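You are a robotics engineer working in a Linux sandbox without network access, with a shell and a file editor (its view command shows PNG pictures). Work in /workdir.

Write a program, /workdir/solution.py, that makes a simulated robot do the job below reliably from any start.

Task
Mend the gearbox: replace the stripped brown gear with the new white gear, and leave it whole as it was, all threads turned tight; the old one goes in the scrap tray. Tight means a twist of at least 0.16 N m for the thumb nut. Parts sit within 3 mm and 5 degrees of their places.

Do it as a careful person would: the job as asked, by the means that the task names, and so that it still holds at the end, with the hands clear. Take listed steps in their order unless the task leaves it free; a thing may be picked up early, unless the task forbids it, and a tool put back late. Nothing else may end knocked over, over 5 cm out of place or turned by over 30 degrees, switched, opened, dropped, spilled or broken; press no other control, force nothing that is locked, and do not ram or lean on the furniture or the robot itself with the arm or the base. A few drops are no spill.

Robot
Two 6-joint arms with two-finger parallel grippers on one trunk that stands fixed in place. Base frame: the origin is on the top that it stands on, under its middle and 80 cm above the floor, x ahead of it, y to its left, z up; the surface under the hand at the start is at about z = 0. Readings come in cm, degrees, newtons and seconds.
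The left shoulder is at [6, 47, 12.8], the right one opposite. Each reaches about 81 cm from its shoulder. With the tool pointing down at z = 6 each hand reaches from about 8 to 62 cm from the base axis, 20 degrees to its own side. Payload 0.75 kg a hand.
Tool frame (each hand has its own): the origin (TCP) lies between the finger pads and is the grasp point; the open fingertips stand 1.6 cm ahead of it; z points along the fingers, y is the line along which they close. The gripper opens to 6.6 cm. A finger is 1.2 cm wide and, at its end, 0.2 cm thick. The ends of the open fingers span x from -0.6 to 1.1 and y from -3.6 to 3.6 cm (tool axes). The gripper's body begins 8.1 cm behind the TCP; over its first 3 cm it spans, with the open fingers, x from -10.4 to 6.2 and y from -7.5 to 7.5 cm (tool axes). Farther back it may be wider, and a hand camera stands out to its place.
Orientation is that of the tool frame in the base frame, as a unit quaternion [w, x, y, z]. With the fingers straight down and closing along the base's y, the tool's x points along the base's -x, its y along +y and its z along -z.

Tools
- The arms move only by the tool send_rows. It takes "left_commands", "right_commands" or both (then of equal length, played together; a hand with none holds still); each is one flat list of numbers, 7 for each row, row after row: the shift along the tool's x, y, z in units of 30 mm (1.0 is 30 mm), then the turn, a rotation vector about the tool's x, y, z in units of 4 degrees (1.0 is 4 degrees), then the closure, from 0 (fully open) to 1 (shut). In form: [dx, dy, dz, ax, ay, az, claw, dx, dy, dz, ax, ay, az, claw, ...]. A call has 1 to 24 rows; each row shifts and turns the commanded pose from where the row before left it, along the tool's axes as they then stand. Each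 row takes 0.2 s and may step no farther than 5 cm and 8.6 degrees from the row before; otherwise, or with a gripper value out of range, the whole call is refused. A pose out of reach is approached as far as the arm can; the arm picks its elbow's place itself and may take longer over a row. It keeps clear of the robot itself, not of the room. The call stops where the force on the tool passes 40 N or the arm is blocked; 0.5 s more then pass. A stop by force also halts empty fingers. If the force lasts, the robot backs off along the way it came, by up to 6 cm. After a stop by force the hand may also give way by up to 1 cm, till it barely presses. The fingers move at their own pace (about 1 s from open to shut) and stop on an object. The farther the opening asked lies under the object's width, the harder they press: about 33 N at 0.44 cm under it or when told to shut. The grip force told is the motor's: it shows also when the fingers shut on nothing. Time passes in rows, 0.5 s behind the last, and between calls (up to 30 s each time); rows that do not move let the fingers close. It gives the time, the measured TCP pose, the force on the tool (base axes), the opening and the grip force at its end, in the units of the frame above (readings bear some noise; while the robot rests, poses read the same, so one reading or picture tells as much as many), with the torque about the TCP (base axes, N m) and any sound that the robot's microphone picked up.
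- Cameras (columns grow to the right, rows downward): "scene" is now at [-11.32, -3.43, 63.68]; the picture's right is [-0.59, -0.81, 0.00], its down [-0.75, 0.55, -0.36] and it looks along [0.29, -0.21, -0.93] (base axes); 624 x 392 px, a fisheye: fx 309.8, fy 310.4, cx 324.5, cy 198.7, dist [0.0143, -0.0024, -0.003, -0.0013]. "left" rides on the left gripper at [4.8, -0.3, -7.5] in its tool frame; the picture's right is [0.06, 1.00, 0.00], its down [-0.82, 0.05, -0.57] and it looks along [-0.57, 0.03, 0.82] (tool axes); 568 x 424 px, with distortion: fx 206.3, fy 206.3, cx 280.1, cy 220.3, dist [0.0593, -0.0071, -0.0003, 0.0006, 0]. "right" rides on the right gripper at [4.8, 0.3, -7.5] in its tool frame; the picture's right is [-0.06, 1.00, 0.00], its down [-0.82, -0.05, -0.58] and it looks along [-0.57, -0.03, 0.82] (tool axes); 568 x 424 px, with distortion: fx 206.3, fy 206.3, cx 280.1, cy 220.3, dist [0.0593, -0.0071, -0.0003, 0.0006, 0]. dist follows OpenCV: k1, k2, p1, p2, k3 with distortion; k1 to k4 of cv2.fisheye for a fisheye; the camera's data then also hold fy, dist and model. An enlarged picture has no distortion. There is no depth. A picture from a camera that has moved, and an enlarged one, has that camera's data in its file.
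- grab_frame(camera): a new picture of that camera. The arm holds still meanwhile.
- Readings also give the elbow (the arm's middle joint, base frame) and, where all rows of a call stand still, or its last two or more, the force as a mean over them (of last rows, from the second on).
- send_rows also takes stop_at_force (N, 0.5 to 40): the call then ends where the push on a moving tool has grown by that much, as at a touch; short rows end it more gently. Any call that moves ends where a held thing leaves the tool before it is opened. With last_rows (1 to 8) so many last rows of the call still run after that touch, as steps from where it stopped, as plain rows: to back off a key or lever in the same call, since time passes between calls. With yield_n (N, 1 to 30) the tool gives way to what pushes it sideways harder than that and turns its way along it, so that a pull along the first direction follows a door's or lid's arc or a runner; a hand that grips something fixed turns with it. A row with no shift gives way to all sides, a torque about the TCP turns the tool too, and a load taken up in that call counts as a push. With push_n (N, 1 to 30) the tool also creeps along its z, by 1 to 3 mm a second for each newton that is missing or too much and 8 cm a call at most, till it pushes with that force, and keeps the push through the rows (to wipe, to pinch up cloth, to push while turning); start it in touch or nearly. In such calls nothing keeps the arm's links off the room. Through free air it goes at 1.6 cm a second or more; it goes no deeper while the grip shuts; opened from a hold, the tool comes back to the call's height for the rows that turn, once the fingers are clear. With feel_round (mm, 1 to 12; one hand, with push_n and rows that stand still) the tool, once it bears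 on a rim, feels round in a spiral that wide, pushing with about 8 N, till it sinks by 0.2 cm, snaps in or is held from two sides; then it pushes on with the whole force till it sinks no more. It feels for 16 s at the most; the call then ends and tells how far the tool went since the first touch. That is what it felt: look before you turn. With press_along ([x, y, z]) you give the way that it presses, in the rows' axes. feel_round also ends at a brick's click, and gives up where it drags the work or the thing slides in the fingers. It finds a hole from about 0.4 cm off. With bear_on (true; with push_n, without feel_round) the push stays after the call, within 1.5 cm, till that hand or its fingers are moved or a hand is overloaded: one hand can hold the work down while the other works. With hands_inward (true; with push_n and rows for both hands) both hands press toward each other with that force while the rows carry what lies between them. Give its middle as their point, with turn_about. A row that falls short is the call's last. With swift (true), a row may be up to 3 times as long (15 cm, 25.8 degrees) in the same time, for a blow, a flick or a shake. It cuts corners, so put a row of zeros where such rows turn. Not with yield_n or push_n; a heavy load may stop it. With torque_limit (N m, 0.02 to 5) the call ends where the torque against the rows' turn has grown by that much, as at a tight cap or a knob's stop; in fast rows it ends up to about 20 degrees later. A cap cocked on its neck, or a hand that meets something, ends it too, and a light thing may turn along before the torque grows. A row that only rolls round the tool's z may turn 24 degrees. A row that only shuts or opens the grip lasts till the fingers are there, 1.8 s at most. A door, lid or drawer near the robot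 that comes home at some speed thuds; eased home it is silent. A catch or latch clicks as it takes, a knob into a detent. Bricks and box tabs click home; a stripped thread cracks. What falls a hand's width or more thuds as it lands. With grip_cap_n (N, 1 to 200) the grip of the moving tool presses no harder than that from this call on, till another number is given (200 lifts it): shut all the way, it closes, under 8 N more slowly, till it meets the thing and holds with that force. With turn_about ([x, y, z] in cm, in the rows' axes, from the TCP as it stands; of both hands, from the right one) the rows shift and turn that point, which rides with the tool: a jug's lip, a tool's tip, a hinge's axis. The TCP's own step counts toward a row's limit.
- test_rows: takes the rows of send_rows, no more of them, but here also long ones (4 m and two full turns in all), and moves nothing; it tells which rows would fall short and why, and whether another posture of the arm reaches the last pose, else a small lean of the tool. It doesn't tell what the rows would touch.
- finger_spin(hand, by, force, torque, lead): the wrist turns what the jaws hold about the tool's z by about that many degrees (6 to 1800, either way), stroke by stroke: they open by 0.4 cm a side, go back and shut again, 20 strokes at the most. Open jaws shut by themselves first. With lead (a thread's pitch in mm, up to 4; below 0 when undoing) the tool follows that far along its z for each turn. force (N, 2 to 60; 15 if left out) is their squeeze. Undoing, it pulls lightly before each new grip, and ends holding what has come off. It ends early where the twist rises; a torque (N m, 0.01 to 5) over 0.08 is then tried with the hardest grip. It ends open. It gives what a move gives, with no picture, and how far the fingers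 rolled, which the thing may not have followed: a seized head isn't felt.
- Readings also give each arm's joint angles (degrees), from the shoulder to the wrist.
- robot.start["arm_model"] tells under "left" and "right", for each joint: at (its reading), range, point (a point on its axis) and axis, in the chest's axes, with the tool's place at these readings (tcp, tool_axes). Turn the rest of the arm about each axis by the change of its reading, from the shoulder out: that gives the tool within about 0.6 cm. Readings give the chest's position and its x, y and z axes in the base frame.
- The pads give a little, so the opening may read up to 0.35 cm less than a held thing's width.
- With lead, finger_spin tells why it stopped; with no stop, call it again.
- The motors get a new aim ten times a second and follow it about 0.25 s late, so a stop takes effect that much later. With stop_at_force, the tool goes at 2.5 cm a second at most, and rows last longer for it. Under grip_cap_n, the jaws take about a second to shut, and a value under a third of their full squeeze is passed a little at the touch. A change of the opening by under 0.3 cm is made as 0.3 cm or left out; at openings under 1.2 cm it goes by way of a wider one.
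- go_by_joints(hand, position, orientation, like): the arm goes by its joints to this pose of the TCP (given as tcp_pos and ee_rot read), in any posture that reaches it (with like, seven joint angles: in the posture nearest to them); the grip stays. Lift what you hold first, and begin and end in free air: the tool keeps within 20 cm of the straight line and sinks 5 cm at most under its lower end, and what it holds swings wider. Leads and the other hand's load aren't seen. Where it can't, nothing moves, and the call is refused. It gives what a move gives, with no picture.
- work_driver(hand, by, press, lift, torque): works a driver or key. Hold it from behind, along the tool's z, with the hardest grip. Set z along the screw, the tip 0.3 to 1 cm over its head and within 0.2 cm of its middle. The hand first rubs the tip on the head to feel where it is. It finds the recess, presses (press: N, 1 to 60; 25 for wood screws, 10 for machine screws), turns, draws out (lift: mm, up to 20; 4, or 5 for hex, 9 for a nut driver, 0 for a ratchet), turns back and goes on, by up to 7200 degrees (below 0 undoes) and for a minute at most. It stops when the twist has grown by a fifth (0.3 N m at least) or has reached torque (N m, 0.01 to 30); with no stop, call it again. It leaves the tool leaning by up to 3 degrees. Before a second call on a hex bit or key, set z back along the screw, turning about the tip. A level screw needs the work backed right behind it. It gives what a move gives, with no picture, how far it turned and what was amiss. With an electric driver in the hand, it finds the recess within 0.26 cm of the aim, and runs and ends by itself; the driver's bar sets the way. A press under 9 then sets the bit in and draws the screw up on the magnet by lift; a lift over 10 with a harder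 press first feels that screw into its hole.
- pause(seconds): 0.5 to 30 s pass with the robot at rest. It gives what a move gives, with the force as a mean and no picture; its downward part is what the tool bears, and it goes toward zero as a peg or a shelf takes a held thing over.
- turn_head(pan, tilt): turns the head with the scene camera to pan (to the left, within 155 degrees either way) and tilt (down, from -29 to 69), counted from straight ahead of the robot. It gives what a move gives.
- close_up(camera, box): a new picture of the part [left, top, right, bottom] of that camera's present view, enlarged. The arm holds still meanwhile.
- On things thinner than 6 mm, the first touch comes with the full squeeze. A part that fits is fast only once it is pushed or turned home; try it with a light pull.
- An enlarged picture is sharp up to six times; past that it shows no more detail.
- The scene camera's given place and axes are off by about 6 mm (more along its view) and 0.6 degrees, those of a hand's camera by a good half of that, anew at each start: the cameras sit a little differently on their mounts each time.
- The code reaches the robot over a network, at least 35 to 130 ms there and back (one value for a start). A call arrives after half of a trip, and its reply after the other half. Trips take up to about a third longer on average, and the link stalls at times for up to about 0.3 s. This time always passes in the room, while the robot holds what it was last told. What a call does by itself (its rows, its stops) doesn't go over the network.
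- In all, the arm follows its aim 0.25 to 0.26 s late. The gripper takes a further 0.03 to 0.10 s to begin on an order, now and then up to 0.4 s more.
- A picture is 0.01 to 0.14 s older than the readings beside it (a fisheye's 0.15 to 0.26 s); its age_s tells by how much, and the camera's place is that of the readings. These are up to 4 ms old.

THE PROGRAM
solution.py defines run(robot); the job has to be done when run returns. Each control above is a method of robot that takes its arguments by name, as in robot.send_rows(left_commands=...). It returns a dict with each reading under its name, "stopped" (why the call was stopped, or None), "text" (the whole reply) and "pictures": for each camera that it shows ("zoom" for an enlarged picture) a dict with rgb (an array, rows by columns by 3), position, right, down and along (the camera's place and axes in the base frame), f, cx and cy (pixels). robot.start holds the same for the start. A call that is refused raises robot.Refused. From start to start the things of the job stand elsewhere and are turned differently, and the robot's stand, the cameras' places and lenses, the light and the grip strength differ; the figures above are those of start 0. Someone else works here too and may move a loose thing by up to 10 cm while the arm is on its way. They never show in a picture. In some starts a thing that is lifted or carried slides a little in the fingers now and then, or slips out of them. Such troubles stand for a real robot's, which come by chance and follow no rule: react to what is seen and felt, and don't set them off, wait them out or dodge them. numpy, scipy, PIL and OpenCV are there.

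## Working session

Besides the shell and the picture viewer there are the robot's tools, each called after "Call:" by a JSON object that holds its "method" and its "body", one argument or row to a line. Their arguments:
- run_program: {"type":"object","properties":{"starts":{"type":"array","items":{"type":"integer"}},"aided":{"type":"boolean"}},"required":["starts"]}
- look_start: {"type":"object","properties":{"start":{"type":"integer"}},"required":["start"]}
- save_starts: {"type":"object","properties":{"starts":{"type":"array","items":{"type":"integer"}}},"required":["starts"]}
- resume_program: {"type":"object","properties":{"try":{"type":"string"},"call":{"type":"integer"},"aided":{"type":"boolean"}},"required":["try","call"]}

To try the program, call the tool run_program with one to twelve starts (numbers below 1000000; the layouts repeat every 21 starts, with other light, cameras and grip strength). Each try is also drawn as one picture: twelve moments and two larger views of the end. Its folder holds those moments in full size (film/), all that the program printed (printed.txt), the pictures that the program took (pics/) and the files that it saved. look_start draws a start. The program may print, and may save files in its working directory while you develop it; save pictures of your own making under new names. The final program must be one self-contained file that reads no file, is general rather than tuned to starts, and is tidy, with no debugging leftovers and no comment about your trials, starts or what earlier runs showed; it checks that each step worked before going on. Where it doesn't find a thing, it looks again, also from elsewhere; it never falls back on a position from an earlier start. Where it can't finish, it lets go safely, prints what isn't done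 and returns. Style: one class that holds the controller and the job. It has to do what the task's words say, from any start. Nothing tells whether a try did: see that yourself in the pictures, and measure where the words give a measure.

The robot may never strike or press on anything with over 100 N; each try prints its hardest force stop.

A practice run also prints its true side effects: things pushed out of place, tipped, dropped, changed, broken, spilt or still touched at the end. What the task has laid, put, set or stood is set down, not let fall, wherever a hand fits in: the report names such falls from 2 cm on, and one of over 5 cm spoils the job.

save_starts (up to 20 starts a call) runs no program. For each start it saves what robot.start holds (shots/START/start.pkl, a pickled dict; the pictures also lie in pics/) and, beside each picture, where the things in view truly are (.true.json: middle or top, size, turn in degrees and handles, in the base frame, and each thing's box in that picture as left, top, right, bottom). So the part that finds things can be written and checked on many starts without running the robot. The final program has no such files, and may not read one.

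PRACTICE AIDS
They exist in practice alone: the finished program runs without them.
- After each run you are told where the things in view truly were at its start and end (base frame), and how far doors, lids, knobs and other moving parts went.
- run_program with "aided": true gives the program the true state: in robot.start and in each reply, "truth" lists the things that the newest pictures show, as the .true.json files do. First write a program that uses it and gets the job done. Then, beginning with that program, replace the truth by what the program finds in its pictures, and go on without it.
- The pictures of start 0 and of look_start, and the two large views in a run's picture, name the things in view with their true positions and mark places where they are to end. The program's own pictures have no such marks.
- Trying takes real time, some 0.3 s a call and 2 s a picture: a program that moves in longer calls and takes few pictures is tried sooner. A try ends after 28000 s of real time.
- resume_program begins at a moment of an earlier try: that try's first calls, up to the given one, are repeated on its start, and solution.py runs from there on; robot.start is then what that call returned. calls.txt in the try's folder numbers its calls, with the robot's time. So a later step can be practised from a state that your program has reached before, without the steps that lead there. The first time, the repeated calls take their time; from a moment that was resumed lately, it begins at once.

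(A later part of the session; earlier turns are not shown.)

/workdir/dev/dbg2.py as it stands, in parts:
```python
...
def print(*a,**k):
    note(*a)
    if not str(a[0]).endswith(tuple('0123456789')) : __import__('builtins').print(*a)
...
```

Call:
{"method": "run_program", "body": {
  "starts": [210,211,212,213,214,215,216,217,218,219,220,221]
}}

```text
start 210: the program ran to its end; ended at 644 s after 452 calls; force stops 0; side effects: none; picture: runs/025_start210/film.png
truly, at the start (base frame, cm): gearbox base middle [19.4, -9.4, 3.4], turned -101.0 degrees; brass pinion middle [20.5, -4.1, 3.5], turned -101.0 degrees; white gear middle [15.1, 19.3, 1.2], turned 13.0 degrees; black output wheel middle [18.7, -13.1, 3.5], turned -101.0 degrees; bearing bar middle [19.4, -9.4, 5.3], turned -101.0 degrees; thumb nut middle [21.2, -0.8, 6.4], turned -101.0 degrees; thumb nut middle [17.7, -18.0, 6.4], turned -101.0 degrees; stripped brown gear middle [19.7, -7.8, 3.5], turned -94.0 degrees; scrap tray top [0.0, -21.0, 0.4], turned -90.0 degrees; spray bottle trigger middle [38.7, -49.1, 22.5], turned to -0.0 degrees (shut 0.0, open 20.0); spray bottle middle [40.0, -52.5, 13.5], turned -70.0 degrees; dowel pin middle [41.6, 39.1, 2.9], turned -90.0 degrees; dowel pin middle [36.4, 39.1, 2.9], turned -90.0 degrees; sponge middle [26.0, -52.0, 1.6]; dowel pin middle [41.6, 33.9, 2.9], turned -90.0 degrees; dowel pin middle [36.4, 33.9, 2.9], turned -90.0 degrees
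truly, at the end (base frame, cm): gearbox base middle [19.4, -9.4, 3.4], turned -101.0 degrees; brass pinion middle [20.5, -4.1, 3.5], turned -101.0 degrees; white gear middle [19.7, -7.8, 3.5], turned -2.0 degrees; black output wheel middle [18.7, -13.1, 3.5], turned -102.0 degrees; bearing bar middle [19.4, -9.4, 5.3], turned -101.0 degrees; thumb nut middle [25.3, 31.3, 0.7], turned 106.0 degrees; thumb nut middle [14.7, -25.0, 0.7], turned -129.0 degrees; stripped brown gear middle [-0.1, -20.9, 1.6], turned -75.0 degrees; scrap tray top [0.0, -21.0, 0.4], turned -90.0 degrees; dowel pin middle [36.4, 33.9, 2.9], turned -90.0 degrees; dowel pin middle [36.4, 39.1, 2.9], turned -90.0 degrees; pin stand middle [39.0, 36.5, 0.9], turned -90.0 degrees; dowel pin middle [41.6, 33.9, 2.9], turned -90.0 degrees; sponge middle [26.0, -52.0, 1.6]; dowel pin middle [41.6, 39.1, 2.9], turned -90.0 degrees; steel parts dish middle [39.0, -29.0, 2.1], turned -90.0 degrees
truly, parts that move: spray bottle trigger turns from 0 (shut) to 20 (open) degrees: -0 at the start, -0 to -0 on the way, -0 at the end; index table disc turns from 0 (shut) to 360 (open) degrees: 0 at the start, 0 to 0 on the way, 0 at the end; bench scale tare button slides from 0 (shut) to 2 (open) mm: -0 at the start, -0 to -0 on the way, -0 at the end
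Trouble: the fingers missed the first nut.
Trouble: the fingers missed the first nut.
Trouble: the fingers missed the first nut.
Trouble: the fingers missed the first nut.
Trouble: the fingers missed the first nut.
Not done: fasten first nut, fasten second nut, finish job

start 211: the program ran to its end; ended at 745 s after 501 calls; force stops 0; side effects: none; picture: runs/025_start211/film.png
truly, at the start (base frame, cm): gearbox base middle [18.0, -4.0, 3.4], turned -110.0 degrees; white gear middle [3.7, -12.4, 1.2], turned -106.0 degrees; black output wheel middle [16.7, -7.6, 3.5], turned -110.0 degrees; bearing bar middle [18.0, -4.0, 5.3], turned -110.0 degrees; thumb nut middle [20.9, 4.3, 6.4], turned -110.0 degrees; thumb nut middle [15.0, -12.3, 6.4], turned -110.0 degrees; stripped brown gear middle [18.5, -2.5, 3.5], turned -102.0 degrees; scrap tray top [14.0, -30.2, 0.4], turned 80.0 degrees; spray bottle trigger middle [38.7, -69.1, 22.5], turned to -0.0 degrees (shut 0.0, open 20.0); steel parts dish middle [39.0, -49.0, 2.1], turned -90.0 degrees; bench scale tare button middle [33.9, -35.5, 1.9], slid to -0.0 (shut 0.0, open 0.2); spray bottle middle [40.0, -72.5, 13.5], turned -70.0 degrees; bench scale middle [42.5, -30.0, 0.9], turned -90.0 degrees; index table disc middle [61.5, -63.0, 7.3], turned to 0.0 degrees (shut 0.0, open 360.0); dowel pin middle [41.6, 19.1, 2.9], turned -90.0 degrees; dowel pin middle [36.4, 19.1, 2.9], turned -90.0 degrees
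truly, at the end (base frame, cm): gearbox base middle [17.9, -4.0, 3.4], turned -110.0 degrees; brass pinion middle [19.8, 1.1, 3.5], turned -110.0 degrees; white gear middle [18.5, -2.5, 3.5], turned -12.0 degrees; black output wheel middle [16.7, -7.6, 3.5], turned -110.0 degrees; bearing bar middle [17.9, -4.1, 5.3], turned -110.0 degrees; thumb nut middle [20.9, 4.3, 6.3], turned 146.0 degrees; thumb nut middle [15.0, -12.3, 6.3], turned 179.0 degrees; stripped brown gear middle [14.1, -30.3, 1.6], turned -100.0 degrees; scrap tray top [14.0, -30.2, 0.4], turned 80.0 degrees; bench scale tare button middle [33.9, -35.5, 1.9], slid to -0.0 (shut 0.0, open 0.2); scrap tray middle [14.0, -30.2, 1.3], turned 80.0 degrees; dowel pin middle [36.4, 19.1, 2.9], turned -90.0 degrees; bench scale middle [42.5, -30.0, 0.9], turned -90.0 degrees; steel parts dish middle [39.0, -49.0, 2.1], turned -90.0 degrees; dowel pin middle [41.6, 19.1, 2.9], turned -90.0 degrees; pin stand middle [39.0, 16.5, 0.9], turned -90.0 degrees
truly, parts that move: spray bottle trigger turns from 0 (shut) to 20 (open) degrees: -0 at the start, -0 to -0 on the way, -0 at the end; bench scale tare button slides from 0 (shut) to 2 (open) mm: -0 at the start, -0 to -0 on the way, -0 at the end; index table disc turns from 0 (shut) to 360 (open) degrees: 0 at the start, 0 to 0 on the way, 0 at the end
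The gearbox is mended.

start 212: the program ran to its end; ended at 778 s after 526 calls; force stops 0; side effects: none; picture: runs/025_start212/film.png
truly, at the start (base frame, cm): gearbox base middle [17.4, 6.3, 3.4], turned -49.0 degrees; brass pinion middle [13.8, 10.4, 3.5], turned -49.0 degrees; white gear middle [4.7, 22.7, 1.2], turned -62.0 degrees; black output wheel middle [19.9, 3.5, 3.5], turned -49.0 degrees; bearing bar middle [17.4, 6.3, 5.3], turned -49.0 degrees; thumb nut middle [11.5, 12.9, 6.4], turned -49.0 degrees; thumb nut middle [23.2, -0.3, 6.4], turned -49.0 degrees; stripped brown gear middle [16.3, 7.5, 3.5], turned -41.0 degrees; scrap tray top [10.6, -19.9, 0.4], turned -109.0 degrees; bench scale middle [42.5, -10.0, 0.9], turned -90.0 degrees; bench scale tare button middle [33.9, -15.5, 1.9], slid to -0.0 (shut 0.0, open 0.2); usb stick middle [34.5, 9.5, 0.4], turned -87.0 degrees; usb stick middle [40.0, 10.0, 0.4], turned -96.0 degrees; usb stick middle [45.5, 10.0, 0.4], turned -82.0 degrees; usb stick middle [34.0, 20.0, 0.4], turned -94.0 degrees; dowel pin middle [36.4, 33.9, 2.9], turned -90.0 degrees
truly, at the end (base frame, cm): gearbox base middle [17.4, 6.3, 3.4], turned -48.0 degrees; brass pinion middle [13.8, 10.4, 3.5], turned -48.0 degrees; white gear middle [16.3, 7.6, 3.5], turned -26.0 degrees; black output wheel middle [19.9, 3.5, 3.5], turned -48.0 degrees; bearing bar middle [17.4, 6.3, 5.3], turned -48.0 degrees; thumb nut middle [11.5, 12.9, 6.3], turned -78.0 degrees; thumb nut middle [23.2, -0.2, 6.3], turned -105.0 degrees; stripped brown gear middle [10.8, -20.0, 1.6], turned -49.0 degrees; scrap tray top [10.6, -19.9, 0.4], turned -109.0 degrees; dowel pin middle [36.4, 33.9, 2.9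], turned -90.0 degrees; dowel pin middle [36.4, 39.1, 2.9], turned -90.0 degrees; sponge middle [26.0, -52.0, 1.6]; pin stand middle [39.0, 36.5, 0.9], turned -90.0 degrees; steel parts dish middle [39.0, -29.0, 2.1], turned -90.0 degrees; dowel pin middle [41.6, 33.9, 2.9], turned -90.0 degrees; dowel pin middle [41.6, 39.1, 2.9], turned -90.0 degrees
truly, parts that move: bench scale tare button slides from 0 (shut) to 2 (open) mm: -0 at the start, -0 to -0 on the way, -0 at the end; spray bottle trigger turns from 0 (shut) to 20 (open) degrees: -0 at the start, -0 to -0 on the way, -0 at the end
Trouble: the second nut isn't seen where it should be.
The gearbox is mended.

start 213: the program ran to its end; ended at 752 s after 541 calls; force stops 0; side effects: none; picture: runs/025_start213/film.png
truly, at the start (base frame, cm): gearbox base middle [18.6, 5.0, 3.4], turned -71.0 degrees; brass pinion middle [16.8, 10.1, 3.5], turned -71.0 degrees; white gear middle [6.3, 26.6, 1.2], turned 45.0 degrees; black output wheel middle [19.9, 1.4, 3.5], turned -71.0 degrees; bearing bar middle [18.6, 5.0, 5.3], turned -71.0 degrees; thumb nut middle [15.7, 13.3, 6.4], turned -71.0 degrees; thumb nut middle [21.5, -3.4, 6.4], turned -71.0 degrees; stripped brown gear middle [18.1, 6.5, 3.5], turned -63.0 degrees; scrap tray top [0.0, -16.0, 0.4], turned -90.0 degrees; bench scale tare button middle [33.9, -10.5, 1.9], slid to -0.0 (shut 0.0, open 0.2); bench scale middle [42.5, -5.0, 0.9], turned -90.0 degrees; dowel pin middle [41.6, 38.9, 2.9], turned -90.0 degrees; dowel pin middle [36.4, 38.9, 2.9], turned -90.0 degrees; dowel pin middle [41.6, 44.1, 2.9], turned -90.0 degrees; dowel pin middle [36.4, 44.1, 2.9], turned -90.0 degrees; pin stand middle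 [39.0, 41.5, 0.9], turned -90.0 degrees
truly, at the end (base frame, cm): gearbox base middle [18.6, 4.9, 3.4], turned -71.0 degrees; brass pinion middle [16.8, 10.1, 3.5], turned -71.0 degrees; white gear middle [18.0, 6.5, 3.5], turned 56.0 degrees; black output wheel middle [19.8, 1.3, 3.5], turned -71.0 degrees; bearing bar middle [18.5, 5.0, 5.3], turned -71.0 degrees; thumb nut middle [15.7, 13.3, 6.3], turned -131.0 degrees; thumb nut middle [21.4, -3.4, 6.3], turned -88.0 degrees; stripped brown gear middle [0.1, -16.1, 1.6], turned -15.0 degrees; scrap tray top [0.0, -16.0, 0.4], turned -90.0 degrees; spray bottle trigger middle [38.7, -44.1, 22.5], turned to -0.0 degrees (shut 0.0, open 20.0); dowel pin middle [36.4, 38.9, 2.9], turned -90.0 degrees; sponge middle [26.0, -47.0, 1.6]; spray bottle middle [40.0, -47.5, 13.5], turned -70.0 degrees; usb stick middle [34.0, 25.0, 0.4], turned -94.0 degrees; dowel pin middle [41.6, 38.9, 2.9], turned -90.0 degrees; pin stand middle [39.0, 41.5, 0.9], turned -90.0 degrees
truly, parts that move: bench scale tare button slides from 0 (shut) to 2 (open) mm: -0 at the start, -0 to -0 on the way, -0 at the end; spray bottle trigger turns from 0 (shut) to 20 (open) degrees: -0 at the start, -0 to -0 on the way, -0 at the end
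Trouble: the second nut slipped out of the fingers.
The gearbox is mended.

start 214: the program ran to its end; ended at 729 s after 504 calls; force stops 0; side effects: none; picture: runs/025_start214/film.png
truly, at the start (base frame, cm): gearbox base middle [22.5, -15.2, 3.4], turned -100.0 degrees; brass pinion middle [23.4, -9.9, 3.5], turned -100.0 degrees; white gear middle [21.1, 17.3, 1.2], turned -65.0 degrees; black output wheel middle [21.8, -19.0, 3.5], turned -100.0 degrees; bearing bar middle [22.5, -15.2, 5.3], turned -100.0 degrees; thumb nut middle [24.0, -6.6, 6.4], turned -100.0 degrees; thumb nut middle [20.9, -23.9, 6.4], turned -100.0 degrees; stripped brown gear middle [22.7, -13.6, 3.5], turned -93.0 degrees; scrap tray top [0.0, -21.0, 0.4], turned -90.0 degrees; spray bottle trigger middle [38.7, -49.1, 22.5], turned to -0.0 degrees (shut 0.0, open 20.0); dowel pin middle [41.6, 39.1, 2.9], turned -90.0 degrees; dowel pin middle [36.4, 39.1, 2.9], turned -90.0 degrees; dowel pin middle [41.6, 33.9, 2.9], turned -90.0 degrees; dowel pin middle [36.4, 33.9, 2.9], turned -90.0 degrees; pin stand middle [39.0, 36.5, 0.9], turned -90.0 degrees; spray bottle middle [40.0, -52.5, 13.5], turned -70.0 degrees
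truly, at the end (base frame, cm): gearbox base middle [22.4, -15.2, 3.4], turned -100.0 degrees; brass pinion middle [23.4, -9.9, 3.5], turned -100.0 degrees; white gear middle [22.7, -13.7, 3.5], turned -92.0 degrees; black output wheel middle [21.8, -19.0, 3.5], turned -100.0 degrees; bearing bar middle [22.4, -15.3, 5.3], turned -100.0 degrees; thumb nut middle [24.0, -6.6, 6.3], turned -148.0 degrees; thumb nut middle [20.9, -23.9, 6.3], turned -145.0 degrees; stripped brown gear middle [0.0, -21.1, 1.6], turned -74.0 degrees; scrap tray top [0.0, -21.0, 0.4], turned -90.0 degrees; dowel pin middle [36.4, 33.9, 2.9], turned -90.0 degrees; dowel pin middle [36.4, 39.1, 2.9], turned -90.0 degrees; sponge middle [26.0, -52.0, 1.6]; pin stand middle [39.0, 36.5, 0.9], turned -90.0 degrees; dowel pin middle [41.6, 33.9, 2.9], turned -90.0 degrees; dowel pin middle [41.6, 39.1, 2.9], turned -90.0 degrees; steel parts dish middle [39.0, -29.0, 2.1], turned -90.0 degrees
truly, parts that move: spray bottle trigger turns from 0 (shut) to 20 (open) degrees: -0 at the start, -0 to -0 on the way, -0 at the end; bench scale tare button slides from 0 (shut) to 2 (open) mm: -0 at the start, -0 to -0 on the way, -0 at the end
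The gearbox is mended.

start 215: the program ran to its end; ended at 710 s after 523 calls; force stops 0; side effects: none; picture: runs/025_start215/film.png
truly, at the start (base frame, cm): gearbox base middle [21.3, 9.7, 3.4], turned -85.0 degrees; brass pinion middle [20.8, 15.1, 3.5], turned -85.0 degrees; white gear middle [1.0, 17.7, 1.2], turned -66.0 degrees; black output wheel middle [21.6, 5.9, 3.5], turned -85.0 degrees; bearing bar middle [21.3, 9.7, 5.3], turned -85.0 degrees; thumb nut middle [20.5, 18.4, 6.4], turned -85.0 degrees; thumb nut middle [22.1, 0.9, 6.4], turned -85.0 degrees; stripped brown gear middle [21.1, 11.3, 3.5], turned -77.0 degrees; scrap tray top [0.0, -21.0, 0.4], turned -90.0 degrees; usb stick middle [34.5, 9.5, 0.4], turned -87.0 degrees; bench scale tare button middle [33.9, -15.5, 1.9], slid to -0.0 (shut 0.0, open 0.2); bench scale middle [42.5, -10.0, 0.9], turned -90.0 degrees; usb stick middle [40.0, 10.0, 0.4], turned -96.0 degrees; dowel pin middle [36.4, 33.9, 2.9], turned -90.0 degrees; dowel pin middle [41.6, 33.9, 2.9], turned -90.0 degrees; dowel pin middle [36.4, 39.1, 2.9], turned -90.0 degrees
truly, at the end (base frame, cm): gearbox base middle [21.3, 9.7, 3.4], turned -85.0 degrees; brass pinion middle [20.8, 15.1, 3.5], turned -85.0 degrees; white gear middle [21.1, 11.3, 3.5], turned -33.0 degrees; black output wheel middle [21.6, 5.9, 3.5], turned -85.0 degrees; bearing bar middle [21.2, 9.7, 5.3], turned -85.0 degrees; thumb nut middle [20.5, 18.4, 6.3], turned -173.0 degrees; thumb nut middle [22.1, 0.9, 6.3], turned -170.0 degrees; stripped brown gear middle [0.0, -21.1, 1.6], turned -61.0 degrees; scrap tray top [0.0, -21.0, 0.4], turned -90.0 degrees; dowel pin middle [36.4, 33.9, 2.9], turned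 -90.0 degrees; dowel pin middle [36.4, 39.1, 2.9], turned -90.0 degrees; sponge middle [26.0, -52.0, 1.6]; steel parts dish middle [39.0, -29.0, 2.1], turned -90.0 degrees; pin stand middle [39.0, 36.5, 0.9], turned -90.0 degrees; dowel pin middle [41.6, 33.9, 2.9], turned -90.0 degrees; dowel pin middle [41.6, 39.1, 2.9], turned -90.0 degrees
truly, parts that move: bench scale tare button slides from 0 (shut) to 2 (open) mm: -0 at the start, -0 to -0 on the way, -0 at the end; spray bottle trigger turns from 0 (shut) to 20 (open) degrees: -0 at the start, -0 to -0 on the way, -0 at the end
The gearbox is mended.

start 216: the program ran to its end; ended at 725 s after 535 calls; force stops 0; side effects: none; picture: runs/025_start216/film.png
truly, at the start (base frame, cm): gearbox base middle [18.7, 8.8, 3.4], turned -99.0 degrees; brass pinion middle [19.6, 14.2, 3.5], turned -99.0 degrees; white gear middle [-0.1, 12.3, 1.2], turned 63.0 degrees; black output wheel middle [18.1, 5.1, 3.5], turned -99.0 degrees; bearing bar middle [18.7, 8.8, 5.3], turned -99.0 degrees; thumb nut middle [20.1, 17.5, 6.4], turned -99.0 degrees; thumb nut middle [17.3, 0.1, 6.4], turned -99.0 degrees; stripped brown gear middle [19.0, 10.4, 3.5], turned -92.0 degrees; scrap tray top [11.8, -16.7, 0.4], turned 168.0 degrees; bench scale tare button middle [33.9, -15.5, 1.9], slid to -0.0 (shut 0.0, open 0.2); bench scale middle [42.5, -10.0, 0.9], turned -90.0 degrees; usb stick middle [34.5, 9.5, 0.4], turned -87.0 degrees; dowel pin middle [36.4, 33.9, 2.9], turned -90.0 degrees; dowel pin middle [41.6, 33.9, 2.9], turned -90.0 degrees; dowel pin middle [36.4, 39.1, 2.9], turned -90.0 degrees; usb stick middle [40.0, 10.0, 0.4], turned -96.0 degrees
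truly, at the end (base frame, cm): gearbox base middle [18.8, 8.8, 3.4], turned -100.0 degrees; brass pinion middle [19.7, 14.1, 3.5], turned -100.0 degrees; white gear middle [19.1, 10.4, 3.5], turned -167.0 degrees; black output wheel middle [18.2, 5.0, 3.5], turned -100.0 degrees; bearing bar middle [18.8, 8.8, 5.3], turned -100.0 degrees; thumb nut middle [20.3, 17.5, 6.3], turned 154.0 degrees; thumb nut middle [17.3, 0.1, 6.3], turned 176.0 degrees; stripped brown gear middle [11.7, -16.9, 1.6], turned -42.0 degrees; scrap tray top [11.8, -16.7, 0.4], turned 168.0 degrees; dowel pin middle [36.4, 33.9, 2.9], turned -90.0 degrees; dowel pin middle [36.4, 39.1, 2.9], turned -90.0 degrees; steel parts dish middle [39.0, -29.0, 2.1], turned -90.0 degrees; pin stand middle [39.0, 36.5, 0.9], turned -90.0 degrees; sponge middle [26.0, -52.0, 1.6]; dowel pin middle [41.6, 33.9, 2.9], turned -90.0 degrees; dowel pin middle [41.6, 39.1, 2.9], turned -90.0 degrees
truly, parts that move: bench scale tare button slides from 0 (shut) to 2 (open) mm: -0 at the start, -0 to -0 on the way, -0 at the end; spray bottle trigger turns from 0 (shut) to 20 (open) degrees: -0 at the start, -0 to -0 on the way, -0 at the end
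The gearbox is mended.

start 217: the program ran to its end; ended at 727 s after 533 calls; force stops 0; side effects: none; picture: runs/025_start217/film.png
truly, at the start (base frame, cm): gearbox base middle [11.4, 11.0, 3.4], turned -91.0 degrees; brass pinion middle [11.5, 16.4, 3.5], turned -91.0 degrees; white gear middle [1.5, 14.5, 1.2], turned 29.0 degrees; black output wheel middle [11.3, 7.2, 3.5], turned -91.0 degrees; bearing bar middle [11.4, 11.0, 5.3], turned -91.0 degrees; thumb nut middle [11.5, 19.8, 6.4], turned -91.0 degrees; thumb nut middle [11.2, 2.2, 6.4], turned -91.0 degrees; stripped brown gear middle [11.4, 12.6, 3.5], turned -84.0 degrees; scrap tray top [13.4, -20.2, 0.4], turned -105.0 degrees; spray bottle trigger middle [38.7, -49.1, 22.5], turned to -0.0 degrees (shut 0.0, open 20.0); spray bottle middle [40.0, -52.5, 13.5], turned -70.0 degrees; index table disc middle [61.5, -43.0, 7.3], turned to 0.0 degrees (shut 0.0, open 360.0); dowel pin middle [36.4, 39.1, 2.9], turned -90.0 degrees; dowel pin middle [41.6, 39.1, 2.9], turned -90.0 degrees; dowel pin middle [36.4, 33.9, 2.9], turned -90.0 degrees; dowel pin middle [41.6, 33.9, 2.9], turned -90.0 degrees
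truly, at the end (base frame, cm): gearbox base middle [11.4, 11.0, 3.4], turned -91.0 degrees; brass pinion middle [11.5, 16.4, 3.5], turned -94.0 degrees; white gear middle [11.4, 12.6, 3.5], turned 24.0 degrees; black output wheel middle [11.3, 7.2, 3.5], turned -92.0 degrees; bearing bar middle [11.4, 11.0, 5.3], turned -91.0 degrees; thumb nut middle [11.6, 19.8, 6.3], turned -171.0 degrees; thumb nut middle [11.2, 2.2, 6.3], turned -168.0 degrees; stripped brown gear middle [13.5, -20.3, 1.6], turned -60.0 degrees; scrap tray top [13.4, -20.2, 0.4], turned -105.0 degrees; dowel pin middle [36.4, 33.9, 2.9], turned -90.0 degrees; dowel pin middle [36.4, 39.1, 2.9], turned -90.0 degrees; pin stand middle [39.0, 36.5, 0.9], turned -90.0 degrees; sponge middle [26.0, -52.0, 1.6]; steel parts dish middle [39.0, -29.0, 2.1], turned -90.0 degrees; scrap tray middle [13.4, -20.2, 1.3], turned -105.0 degrees; dowel pin middle [41.6, 39.1, 2.9], turned -90.0 degrees
truly, parts that move: spray bottle trigger turns from 0 (shut) to 20 (open) degrees: -0 at the start, -0 to -0 on the way, -0 at the end; index table disc turns from 0 (shut) to 360 (open) degrees: 0 at the start, 0 to 0 on the way, 0 at the end; bench scale tare button slides from 0 (shut) to 2 (open) mm: -0 at the start, -0 to -0 on the way, -0 at the end
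The gearbox is mended.

start 218: the program ran to its end; ended at 734 s after 511 calls; force stops 0; side effects: none; picture: runs/025_start218/film.png
truly, at the start (base frame, cm): gearbox base middle [18.5, -22.7, 3.4], turned -54.0 degrees; brass pinion middle [15.3, -18.2, 3.5], turned -54.0 degrees; white gear middle [10.2, 12.4, 1.2], turned 62.0 degrees; black output wheel middle [20.7, -25.7, 3.5], turned -54.0 degrees; bearing bar middle [18.5, -22.6, 5.3], turned -54.0 degrees; thumb nut middle [13.3, -15.5, 6.4], turned -54.0 degrees; thumb nut middle [23.6, -29.8, 6.4], turned -54.0 degrees; stripped brown gear middle [17.5, -21.3, 3.5], turned -46.0 degrees; scrap tray top [0.0, -21.0, 0.4], turned -90.0 degrees; dowel pin middle [41.6, 39.1, 2.9], turned -90.0 degrees; dowel pin middle [36.4, 39.1, 2.9], turned -90.0 degrees; spray bottle trigger middle [38.7, -49.1, 22.5], turned to -0.0 degrees (shut 0.0, open 20.0); dowel pin middle [41.6, 33.9, 2.9], turned -90.0 degrees; dowel pin middle [36.4, 33.9, 2.9], turned -90.0 degrees; pin stand middle [39.0, 36.5, 0.9], turned -90.0 degrees; spray bottle middle [40.0, -52.5, 13.5], turned -70.0 degrees
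truly, at the end (base frame, cm): gearbox base middle [18.4, -22.7, 3.4], turned -54.0 degrees; brass pinion middle [15.2, -18.3, 3.5], turned -54.0 degrees; white gear middle [17.4, -21.4, 3.5], turned 89.0 degrees; black output wheel middle [20.6, -25.8, 3.5], turned -54.0 degrees; bearing bar middle [18.4, -22.8, 5.3], turned -54.0 degrees; thumb nut middle [13.2, -15.6, 6.3], turned -87.0 degrees; thumb nut middle [23.5, -29.8, 6.3], turned -40.0 degrees; stripped brown gear middle [-0.5, -21.2, 1.6], turned -75.0 degrees; scrap tray top [0.0, -21.0, 0.4], turned -90.0 degrees; dowel pin middle [36.4, 33.9, 2.9], turned -90.0 degrees; dowel pin middle [36.4, 39.1, 2.9], turned -90.0 degrees; pin stand middle [39.0, 36.5, 0.9], turned -90.0 degrees; sponge middle [26.0, -52.0, 1.6]; dowel pin middle [41.6, 33.9, 2.9], turned -90.0 degrees; steel parts dish middle [39.0, -29.0, 2.1], turned -90.0 degrees; dowel pin middle [41.6, 39.1, 2.9], turned -90.0 degrees
truly, parts that move: spray bottle trigger turns from 0 (shut) to 20 (open) degrees: -0 at the start, -0 to -0 on the way, -0 at the end; bench scale tare button slides from 0 (shut) to 2 (open) mm: -0 at the start, -0 to -0 on the way, -0 at the end
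The gearbox is mended.

start 219: the program ran to its end; ended at 710 s after 488 calls; force stops 0; side effects: none; picture: runs/025_start219/film.png
truly, at the start (base frame, cm): gearbox base middle [14.6, -23.6, 3.4], turned -83.0 degrees; white gear middle [6.5, 13.9, 1.2], turned 80.0 degrees; black output wheel middle [15.0, -27.4, 3.5], turned -83.0 degrees; bearing bar middle [14.6, -23.6, 5.3], turned -83.0 degrees; thumb nut middle [13.5, -14.9, 6.4], turned -83.0 degrees; thumb nut middle [15.7, -32.3, 6.4], turned -83.0 degrees; stripped brown gear middle [14.4, -22.0, 3.5], turned -75.0 degrees; scrap tray top [0.0, -26.0, 0.4], turned -90.0 degrees; spray bottle trigger middle [38.7, -54.1, 22.5], turned to -0.0 degrees (shut 0.0, open 20.0); spray bottle middle [40.0, -57.5, 13.5], turned -70.0 degrees; dowel pin middle [41.6, 34.1, 2.9], turned -90.0 degrees; dowel pin middle [36.4, 34.1, 2.9], turned -90.0 degrees; steel parts dish middle [39.0, -34.0, 2.1], turned -90.0 degrees; dowel pin middle [41.6, 28.9, 2.9], turned -90.0 degrees; dowel pin middle [36.4, 28.9, 2.9], turned -90.0 degrees; pin stand middle [39.0, 31.5, 0.9], turned -90.0 degrees
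truly, at the end (base frame, cm): gearbox base middle [14.5, -23.6, 3.4], turned -83.0 degrees; brass pinion middle [13.9, -18.2, 3.5], turned -83.0 degrees; white gear middle [14.3, -22.1, 3.5], turned 89.0 degrees; black output wheel middle [14.9, -27.4, 3.5], turned -83.0 degrees; bearing bar middle [14.5, -23.7, 5.3], turned -84.0 degrees; thumb nut middle [13.5, -14.9, 6.3], turned -141.0 degrees; thumb nut middle [15.5, -32.4, 6.3], turned -112.0 degrees; stripped brown gear middle [0.1, -26.2, 1.6], turned -59.0 degrees; scrap tray top [0.0, -26.0, 0.4], turned -90.0 degrees; dowel pin middle [36.4, 34.1, 2.9], turned -90.0 degrees; dowel pin middle [36.4, 28.9, 2.9], turned -90.0 degrees; steel parts dish middle [39.0, -34.0, 2.1], turned -90.0 degrees; pin stand middle [39.0, 31.5, 0.9], turned -90.0 degrees; dowel pin middle [41.6, 34.1, 2.9], turned -90.0 degrees; spray bottle trigger middle [38.7, -54.1, 22.5], turned to -0.0 degrees (shut 0.0, open 20.0); dowel pin middle [41.6, 28.9, 2.9], turned -90.0 degrees
truly, parts that move: spray bottle trigger turns from 0 (shut) to 20 (open) degrees: -0 at the start, -0 to -0 on the way, -0 at the end; index table disc turns from 0 (shut) to 360 (open) degrees: 0 at the start, 0 to 0 on the way, 0 at the end; bench scale tare button slides from 0 (shut) to 2 (open) mm: -0 at the start, -0 to -0 on the way, -0 at the end
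The gearbox is mended.

start 220: the program ran to its end; ended at 663 s after 453 calls; force stops 0; side effects: none; picture: runs/025_start220/film.png
truly, at the start (base frame, cm): gearbox base middle [18.1, -17.7, 3.4], turned -77.0 degrees; white gear middle [22.9, 2.0, 1.2], turned -77.0 degrees; black output wheel middle [19.0, -21.4, 3.5], turned -77.0 degrees; bearing bar middle [18.1, -17.7, 5.3], turned -77.0 degrees; thumb nut middle [16.1, -9.1, 6.4], turned -77.0 degrees; thumb nut middle [20.2, -26.2, 6.4], turned -77.0 degrees; stripped brown gear middle [17.7, -16.1, 3.5], turned -69.0 degrees; scrap tray top [0.0, -26.0, 0.4], turned -90.0 degrees; usb stick middle [34.5, 4.5, 0.4], turned -87.0 degrees; spray bottle trigger middle [38.7, -54.1, 22.5], turned to -0.0 degrees (shut 0.0, open 20.0); usb stick middle [40.0, 5.0, 0.4], turned -96.0 degrees; usb stick middle [34.0, 15.0, 0.4], turned -94.0 degrees; usb stick middle [45.5, 5.0, 0.4], turned -82.0 degrees; usb stick middle [39.5, 14.5, 0.4], turned -85.0 degrees; bench scale tare button middle [33.9, -20.5, 1.9], slid to -0.0 (shut 0.0, open 0.2); bench scale middle [42.5, -15.0, 0.9], turned -90.0 degrees
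truly, at the end (base frame, cm): gearbox base middle [18.1, -17.7, 3.4], turned -77.0 degrees; brass pinion middle [16.9, -12.4, 3.5], turned -77.0 degrees; white gear middle [17.7, -16.1, 3.5], turned -39.0 degrees; black output wheel middle [18.9, -21.4, 3.5], turned -77.0 degrees; bearing bar middle [18.1, -17.8, 5.3], turned -77.0 degrees; thumb nut middle [16.1, -9.1, 6.3], turned -107.0 degrees; thumb nut middle [20.1, -26.3, 6.3], turned -92.0 degrees; stripped brown gear middle [0.2, -26.0, 1.6], turned -60.0 degrees; scrap tray top [0.0, -26.0, 0.4], turned -90.0 degrees; dowel pin middle [36.4, 34.1, 2.9], turned -90.0 degrees; dowel pin middle [36.4, 28.9, 2.9], turned -90.0 degrees; steel parts dish middle [39.0, -34.0, 2.1], turned -90.0 degrees; spray bottle trigger middle [38.7, -54.1, 22.5], turned to -0.0 degrees (shut 0.0, open 20.0); pin stand middle [39.0, 31.5, 0.9], turned -90.0 degrees; dowel pin middle [41.6, 34.1, 2.9], turned -90.0 degrees; bench scale tare button middle [33.9, -20.5, 1.9], slid to -0.0 (shut 0.0, open 0.2)
truly, parts that move: spray bottle trigger turns from 0 (shut) to 20 (open) degrees: -0 at the start, -0 to -0 on the way, -0 at the end; bench scale tare button slides from 0 (shut) to 2 (open) mm: -0 at the start, -0 to -0 on the way, -0 at the end
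The gearbox is mended.

start 221: the program ran to its end; ended at 704 s after 474 calls; force stops 0; side effects: none; picture: runs/025_start221/film.png
truly, at the start (base frame, cm): gearbox base middle [16.1, -14.5, 3.4], turned -93.0 degrees; brass pinion middle [16.4, -9.1, 3.5], turned -93.0 degrees; white gear middle [8.0, 7.1, 1.2], turned -105.0 degrees; black output wheel middle [15.9, -18.3, 3.5], turned -93.0 degrees; bearing bar middle [16.1, -14.5, 5.3], turned -93.0 degrees; thumb nut middle [16.5, -5.7, 6.4], turned -93.0 degrees; thumb nut middle [15.7, -23.3, 6.4], turned -93.0 degrees; stripped brown gear middle [16.2, -12.9, 3.5], turned -85.0 degrees; scrap tray top [0.0, -21.0, 0.4], turned -90.0 degrees; spray bottle trigger middle [38.7, -49.1, 22.5], turned to -0.0 degrees (shut 0.0, open 20.0); spray bottle middle [40.0, -52.5, 13.5], turned -70.0 degrees; dowel pin middle [41.6, 39.1, 2.9], turned -90.0 degrees; dowel pin middle [36.4, 39.1, 2.9], turned -90.0 degrees; sponge middle [26.0, -52.0, 1.6]; dowel pin middle [41.6, 33.9, 2.9], turned -90.0 degrees; dowel pin middle [36.4, 33.9, 2.9], turned -90.0 degrees
truly, at the end (base frame, cm): gearbox base middle [16.1, -14.5, 3.4], turned -93.0 degrees; brass pinion middle [16.4, -9.1, 3.5], turned -93.0 degrees; white gear middle [16.2, -12.9, 3.5], turned -85.0 degrees; black output wheel middle [15.9, -18.3, 3.5], turned -93.0 degrees; bearing bar middle [16.1, -14.5, 5.3], turned -93.0 degrees; thumb nut middle [16.5, -5.7, 6.3], turned -151.0 degrees; thumb nut middle [15.7, -23.3, 6.3], turned -119.0 degrees; stripped brown gear middle [-0.1, -21.2, 1.6], turned -74.0 degrees; scrap tray top [0.0, -21.0, 0.4], turned -90.0 degrees; dowel pin middle [36.4, 33.9,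 2.9], turned -90.0 degrees; dowel pin middle [36.4, 39.1, 2.9], turned -90.0 degrees; sponge middle [26.0, -52.0, 1.6]; pin stand middle [39.0, 36.5, 0.9], turned -90.0 degrees; dowel pin middle [41.6, 33.9, 2.9], turned -90.0 degrees; steel parts dish middle [39.0, -29.0, 2.1], turned -90.0 degrees; dowel pin middle [41.6, 39.1, 2.9], turned -90.0 degrees
truly, parts that move: spray bottle trigger turns from 0 (shut) to 20 (open) degrees: -0 at the start, -0 to -0 on the way, -0 at the end; bench scale tare button slides from 0 (shut) to 2 (open) mm: -0 at the start, -0 to -0 on the way, -0 at the end
The gearbox is mended.
```

View /workdir/runs/025_start210/film.png

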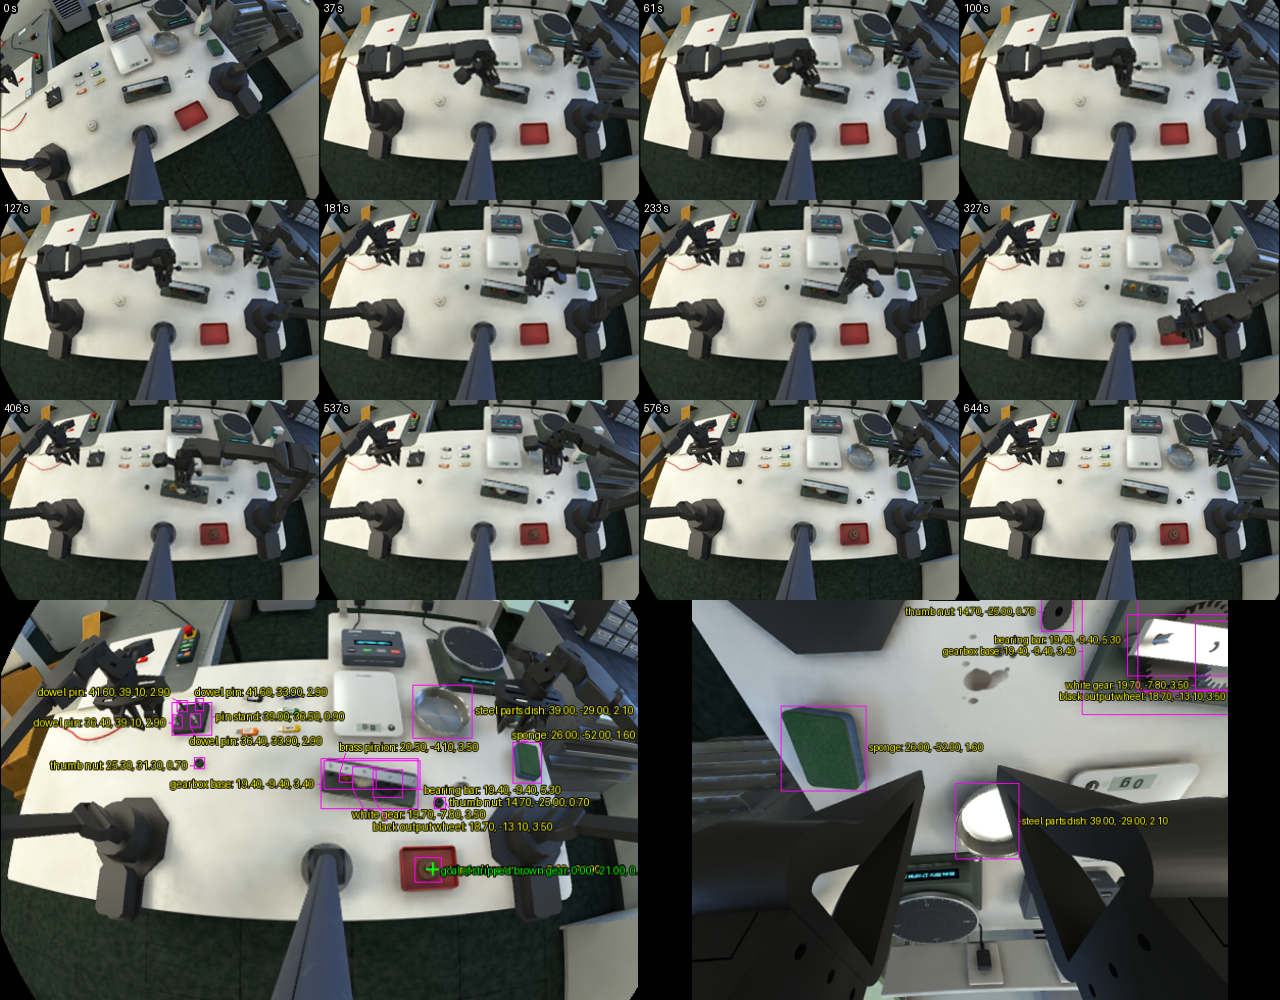

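```bash
cd /workdir/runs/025_start210; ls; ls pics | tail -60 | tr '\n' ' '; wc -l calls.txt; sed -n '300,460p' calls.txt | cut -c1-150
```

```text
calls.txt
film
film.png
pics
printed.txt
solution.py
350_zoom.json 350_zoom.png 357_left.json 357_left.png 359_left.json 359_left.png 360_zoom.json 360_zoom.png 378_right.json 378_right.png 383_right.json 383_right.png 397_scene.json 397_scene.png 398_zoom.json 398_zoom.png 399_zoom.json 399_zoom.png 402_right.json 402_right.png 405_right.json 405_right.png 411_right.json 411_right.png 422_scene.json 422_scene.png 423_zoom.json 423_zoom.png 424_zoom.json 424_zoom.png 427_right.json 427_right.png 430_right.json 430_right.png 434_right.json 434_right.png 448_scene.json 448_scene.png 449_zoom.json 449_zoom.png 450_zoom.json 450_zoom.png 453_right.json 453_right.png 456_right.json 456_right.png 462_right.json 462_right.png 476_scene.json 476_scene.png 477_zoom.json 477_zoom.png 478_zoom.json 478_zoom.png 481_right.json 481_right.png 484_right.json 484_right.png 490_right.json 490_right.png 452 calls.txt
300 434.7 s send_rows
301 438.0 s send_rows
302 438.8 s send_rows
303 442.9 s send_rows
304 443.1 s grab_frame
305 444.0 s send_rows
306 445.9 s send_rows
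307 446.7 s send_rows
308 446.8 s close_up
309 448.4 s send_rows
310 448.5 s close_up
311 449.6 s send_rows
312 451.4 s send_rows
313 452.7 s send_rows
314 454.5 s send_rows
315 456.2 s send_rows
316 456.4 s grab_frame
317 458.1 s send_rows
318 458.2 s grab_frame
319 458.5 s close_up
320 459.6 s send_rows
321 460.7 s send_rows
322 461.8 s send_rows
323 462.8 s send_rows
324 463.9 s send_rows
325 464.9 s send_rows
326 466.0 s send_rows
327 466.9 s send_rows
328 469.3 s send_rows
329 471.6 s send_rows
330 472.8 s send_rows
331 473.8 s send_rows
332 477.5 s send_rows
333 478.5 s send_rows
334 482.2 s send_rows
335 483.0 s send_rows
336 483.1 s grab_frame
337 484.1 s send_rows
338 485.1 s send_rows
339 485.9 s send_rows
340 488.2 s send_rows
341 488.4 s grab_frame
342 489.9 s send_rows
343 490.9 s send_rows
344 491.7 s send_rows
345 492.6 s send_rows
346 493.8 s send_rows
347 494.9 s send_rows
348 496.1 s send_rows
349 496.9 s send_rows
350 498.0 s send_rows
351 503.5 s send_rows
352 506.8 s send_rows
353 507.9 s turn_head
354 508.1 s grab_frame
355 508.2 s close_up
356 508.4 s close_up
357 511.5 s send_rows
358 514.8 s send_rows
359 514.9 s grab_frame
360 516.3 s send_rows
361 517.1 s send_rows
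362 517.3 s grab_frame
363 518.2 s send_rows
364 519.5 s send_rows
365 520.3 s send_rows
366 521.2 s send_rows
367 523.4 s send_rows
368 523.6 s grab_frame
369 525.2 s send_rows
370 526.4 s send_rows
371 527.3 s send_rows
372 529.3 s send_rows
373 530.2 s send_rows
374 531.2 s send_rows
375 536.7 s send_rows
376 540.1 s send_rows
377 541.2 s turn_head
378 541.3 s grab_frame
379 541.5 s close_up
380 541.6 s close_up
381 544.7 s send_rows
382 547.9 s send_rows
383 548.1 s grab_frame
384 549.5 s send_rows
385 550.3 s send_rows
386 550.4 s grab_frame
387 551.4 s send_rows
388 552.6 s send_rows
389 554.9 s send_rows
390 555.0 s grab_frame
391 556.8 s send_rows
392 557.6 s send_rows
393 558.6 s send_rows
394 559.7 s send_rows
395 561.1 s send_rows
396 561.9 s send_rows
397 564.0 s send_rows
398 564.9 s send_rows
399 565.9 s send_rows
400 571.5 s send_rows
401 574.7 s send_rows
402 575.9 s turn_head
403 576.0 s grab_frame
404 576.1 s close_up
405 576.3 s close_up
406 579.9 s send_rows
407 583.2 s send_rows
408 583.4 s grab_frame
409 584.7 s send_rows
410 585.6 s send_rows
411 585.7 s grab_frame
412 586.7 s send_rows
413 587.7 s send_rows
414 588.6 s send_rows
415 589.4 s send_rows
416 591.7 s send_rows
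417 591.8 s grab_frame
418 593.4 s send_rows
419 594.2 s send_rows
420 595.1 s send_rows
421 596.1 s send_rows
422 597.6 s send_rows
423 598.4 s send_rows
424 600.0 s send_rows
425 601.1 s send_rows
426 602.1 s send_rows
427 607.7 s send_rows
428 610.9 s send_rows
429 612.2 s turn_head
430 612.4 s grab_frame
431 612.5 s close_up
432 612.7 s close_up
433 616.2 s send_rows
434 619.7 s send_rows
435 619.9 s grab_frame
436 621.2 s send_rows
437 622.1 s send_rows
438 622.3 s grab_frame
439 623.2 s send_rows
440 624.4 s send_rows
441 625.3 s send_rows
442 626.1 s send_rows
443 628.4 s send_rows
444 628.5 s grab_frame
445 630.1 s send_rows
446 631.6 s send_rows
447 632.4 s send_rows
448 633.3 s send_rows
449 634.5 s send_rows
450 635.5 s send_rows
451 641.1 s send_rows
452 644.3 s send_rows
```

```bash
cd /workdir; cat > solution.py <<'EOF'
def run(robot):
    s = robot.start
    print({k: s[k] for k in ("t", "left_tcp_pos", "left_grip_width", "left_grip_force", "right_tcp_pos", "right_grip_width")})
EOF
```

```text
(no output)
```

Call:
{"method": "resume_program", "body": {
  "try": "025_start210",
  "call": 335
}}

```text
start 210: the program ran to its end; ended at 483 s after 0 calls; force stops 0; side effects: gb nut0 is still touched; picture: runs/026_start210/film.png
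truly, at the start (base frame, cm): gearbox base middle [19.4, -9.4, 3.4], turned -101.0 degrees; brass pinion middle [20.5, -4.1, 3.5], turned -101.0 degrees; white gear middle [15.1, 19.3, 1.2], turned 13.0 degrees; black output wheel middle [18.7, -13.1, 3.5], turned -101.0 degrees; bearing bar middle [19.4, -9.4, 5.3], turned -101.0 degrees; thumb nut middle [21.2, -0.8, 6.4], turned -101.0 degrees; thumb nut middle [17.7, -18.0, 6.4], turned -101.0 degrees; stripped brown gear middle [19.7, -7.8, 3.5], turned -94.0 degrees; scrap tray top [0.0, -21.0, 0.4], turned -90.0 degrees; spray bottle trigger middle [38.7, -49.1, 22.5], turned to -0.0 degrees (shut 0.0, open 20.0); spray bottle middle [40.0, -52.5, 13.5], turned -70.0 degrees; dowel pin middle [41.6, 39.1, 2.9], turned -90.0 degrees; dowel pin middle [36.4, 39.1, 2.9], turned -90.0 degrees; sponge middle [26.0, -52.0, 1.6]; dowel pin middle [41.6, 33.9, 2.9], turned -90.0 degrees; dowel pin middle [36.4, 33.9, 2.9], turned -90.0 degrees
truly, at the end (base frame, cm): gearbox base middle [19.4, -9.4, 3.4], turned -101.0 degrees; brass pinion middle [20.5, -4.1, 3.5], turned -101.0 degrees; white gear middle [19.7, -7.8, 3.5], turned -2.0 degrees; black output wheel middle [18.7, -13.1, 3.5], turned -102.0 degrees; bearing bar middle [19.4, -9.4, 5.3], turned -101.0 degrees; thumb nut middle [23.1, 35.1, 18.9], turned -47.0 degrees; thumb nut middle [14.7, -25.0, 0.7], turned -129.0 degrees; stripped brown gear middle [-0.1, -20.9, 1.6], turned -75.0 degrees; scrap tray top [0.0, -21.0, 0.4], turned -90.0 degrees; usb stick middle [34.5, 9.5, 0.4], turned -87.0 degrees; dowel pin middle [36.4, 33.9, 2.9], turned -90.0 degrees; dowel pin middle [36.4, 39.1, 2.9], turned -90.0 degrees; usb stick middle [40.0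, 10.0, 0.4], turned -96.0 degrees; bench scale middle [42.5, -10.0, 0.9], turned -90.0 degrees; pin stand middle [39.0, 36.5, 0.9], turned -90.0 degrees; dowel pin middle [41.6, 33.9, 2.9], turned -90.0 degrees
truly, parts that move: spray bottle trigger turns from 0 (shut) to 20 (open) degrees: -0 at the start, -0 to -0 on the way, -0 at the end; index table disc turns from 0 (shut) to 360 (open) degrees: 0 at the start, 0 to 0 on the way, 0 at the end; bench scale tare button slides from 0 (shut) to 2 (open) mm: -0 at the start, -0 to -0 on the way, -0 at the end
{'t': 483.0, 'left_tcp_pos': [23.24, 34.93, 19.98], 'left_grip_width': 2.23, 'left_grip_force': 33.0, 'right_tcp_pos': [21.93, -1.38, 9.64], 'right_grip_width': 3.81}
```

```bash
cd /workdir; for f in runs/0{1,2}*_start*/dev.txt; do if grep -q "left the tool" $f; then echo "== $f"; grep -B3 "left the tool" $f | grep -v "^  >>.*force on the tool" | cut -c1-150; fi; done 2>/dev/null | tail -90; cat /tmp/lg.py | head -40
```

```text
== runs/018_start12/dev.txt
[243] bar        n 171 share 0.89 surprise 0.9 [ 0.69  0.09 -0.04  0.   -0.03 -0.03]
[245] bar        n 149 share 0.91 surprise 0.9 [ 0.04  0.09  0.04 -0.08  0.04  0.06]
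[247] ease None to z 1.78 left [-0.04  0.01 -0.09] calls 1 F [-0.2, -0.8, 1.7]
  >> 249 send_rows stopped in row 6 (left hand): the held thing left the tool; the commanded pose is now the measured one
--
KEPT fasten 560 t 726.1
Not done: fasten second nut, finish job
===== finish None
  >> 562 send_rows stopped in row 12 (left hand): the held thing left the tool; the commanded pose is now the measured one
== runs/020_start12/dev.txt
[232] bar        n 154 share 0.83 surprise 0.3 [-0.08  0.01 -0.04  0.02  0.06 -0.09]
[234] bar        n 151 share 0.85 surprise 0.4 [ 0.03  0.02  0.03 -0.01  0.02  0.05]
[236] ease None to z 1.78 left [-0.01 -0.02 -0.03] calls 1 F [0.3, -0.1, 2.0]
  >> 238 send_rows stopped in row 6 (left hand): the held thing left the tool; the commanded pose is now the measured one
== runs/021_start15/dev.txt
[133] gearbox    n  98 share 1.00 surprise 0.4 [ 0.    0.01 -0.02  0.02 -0.04  0.03]
[137] stroke second nut -163 -> 163 True rise 0.60 w 2.28 T -0.04 F [0.5, 3.5, -0.5] before [(52.0, 6.9)]
[139] ease second nut to z 9.69 left [-0.02 -0.03 -0.18] calls 1 F [1.0, 0.1, -2.2]
  >> 143 send_rows stopped in row 4 (right hand): the held thing left the tool; the commanded pose is now the measured one
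== runs/021_start30/dev.txt
[141] gearbox    n 227 share 1.00 surprise 1.0 [ 0.23 -0.02 -0.05 -0.08 -0.11 -0.22]
[143] ease None to z 6.68 left [ 0.04  0.02 -0.01] calls 1 F [0.8, 0.3, 2.1]
[145] ease bar to z 9.47 left [-0.03 -0.07 -0.07] calls 1 F [0.4, 0.1, -3.0]
  >> 149 send_rows stopped in row 5 (right hand): the held thing left the tool; the commanded pose is now the measured one
== runs/024_start105/dev.txt
===== scrap brown gear
[200] gearbox    n  89 share 1.00 surprise 0.2 [ 0.07 -0.   -0.04 -0.02 -0.1  -0.02]
[203] ease None to z 5.20 left [-0.01 -0.03  0.03] calls 1 F [1.1, 1.2, 1.4]
  >> 205 send_rows stopped in row 10 (right hand): the held thing left the tool; the commanded pose is now the measured one
import pickle,sys,numpy as np
np.set_printoptions(precision=2, suppress=True, linewidth=200)
L=pickle.load(open('/workdir/runs/%s/log.pkl'%sys.argv[1].replace('s','_start'),'rb')); h=sys.argv[2]
for i in range(int(sys.argv[3]),int(sys.argv[4])+1):
    n,k,r=L[i-1]
    rows=np.reshape(k.get(h+'_commands',[]),(-1,7))
    t=[(x['name'][:5],x['centre'],x.get('yaw')) for x in r.get('truth',[]) if 'centre' in x and any(w in x['name'] for w in sys.argv[5:])]
    print(i,n,len(rows),(rows.sum(0)[:6]*[3,3,3,4,4,4]) if len(rows) else '',{a:b for a,b in k.items() if 'commands' not in a},'| t',r.get('t'),r.get(h+'_tcp_pos'),'roll',r.get(h+'_joint angles',[0]*7)[6],'w',r.get(h+'_grip_width'),'F',r.get(h+'_force'),'T',r.get(h+'_wrist_torque',[0]*3)[2],(r['stopped'] or '')[:30],t)
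```

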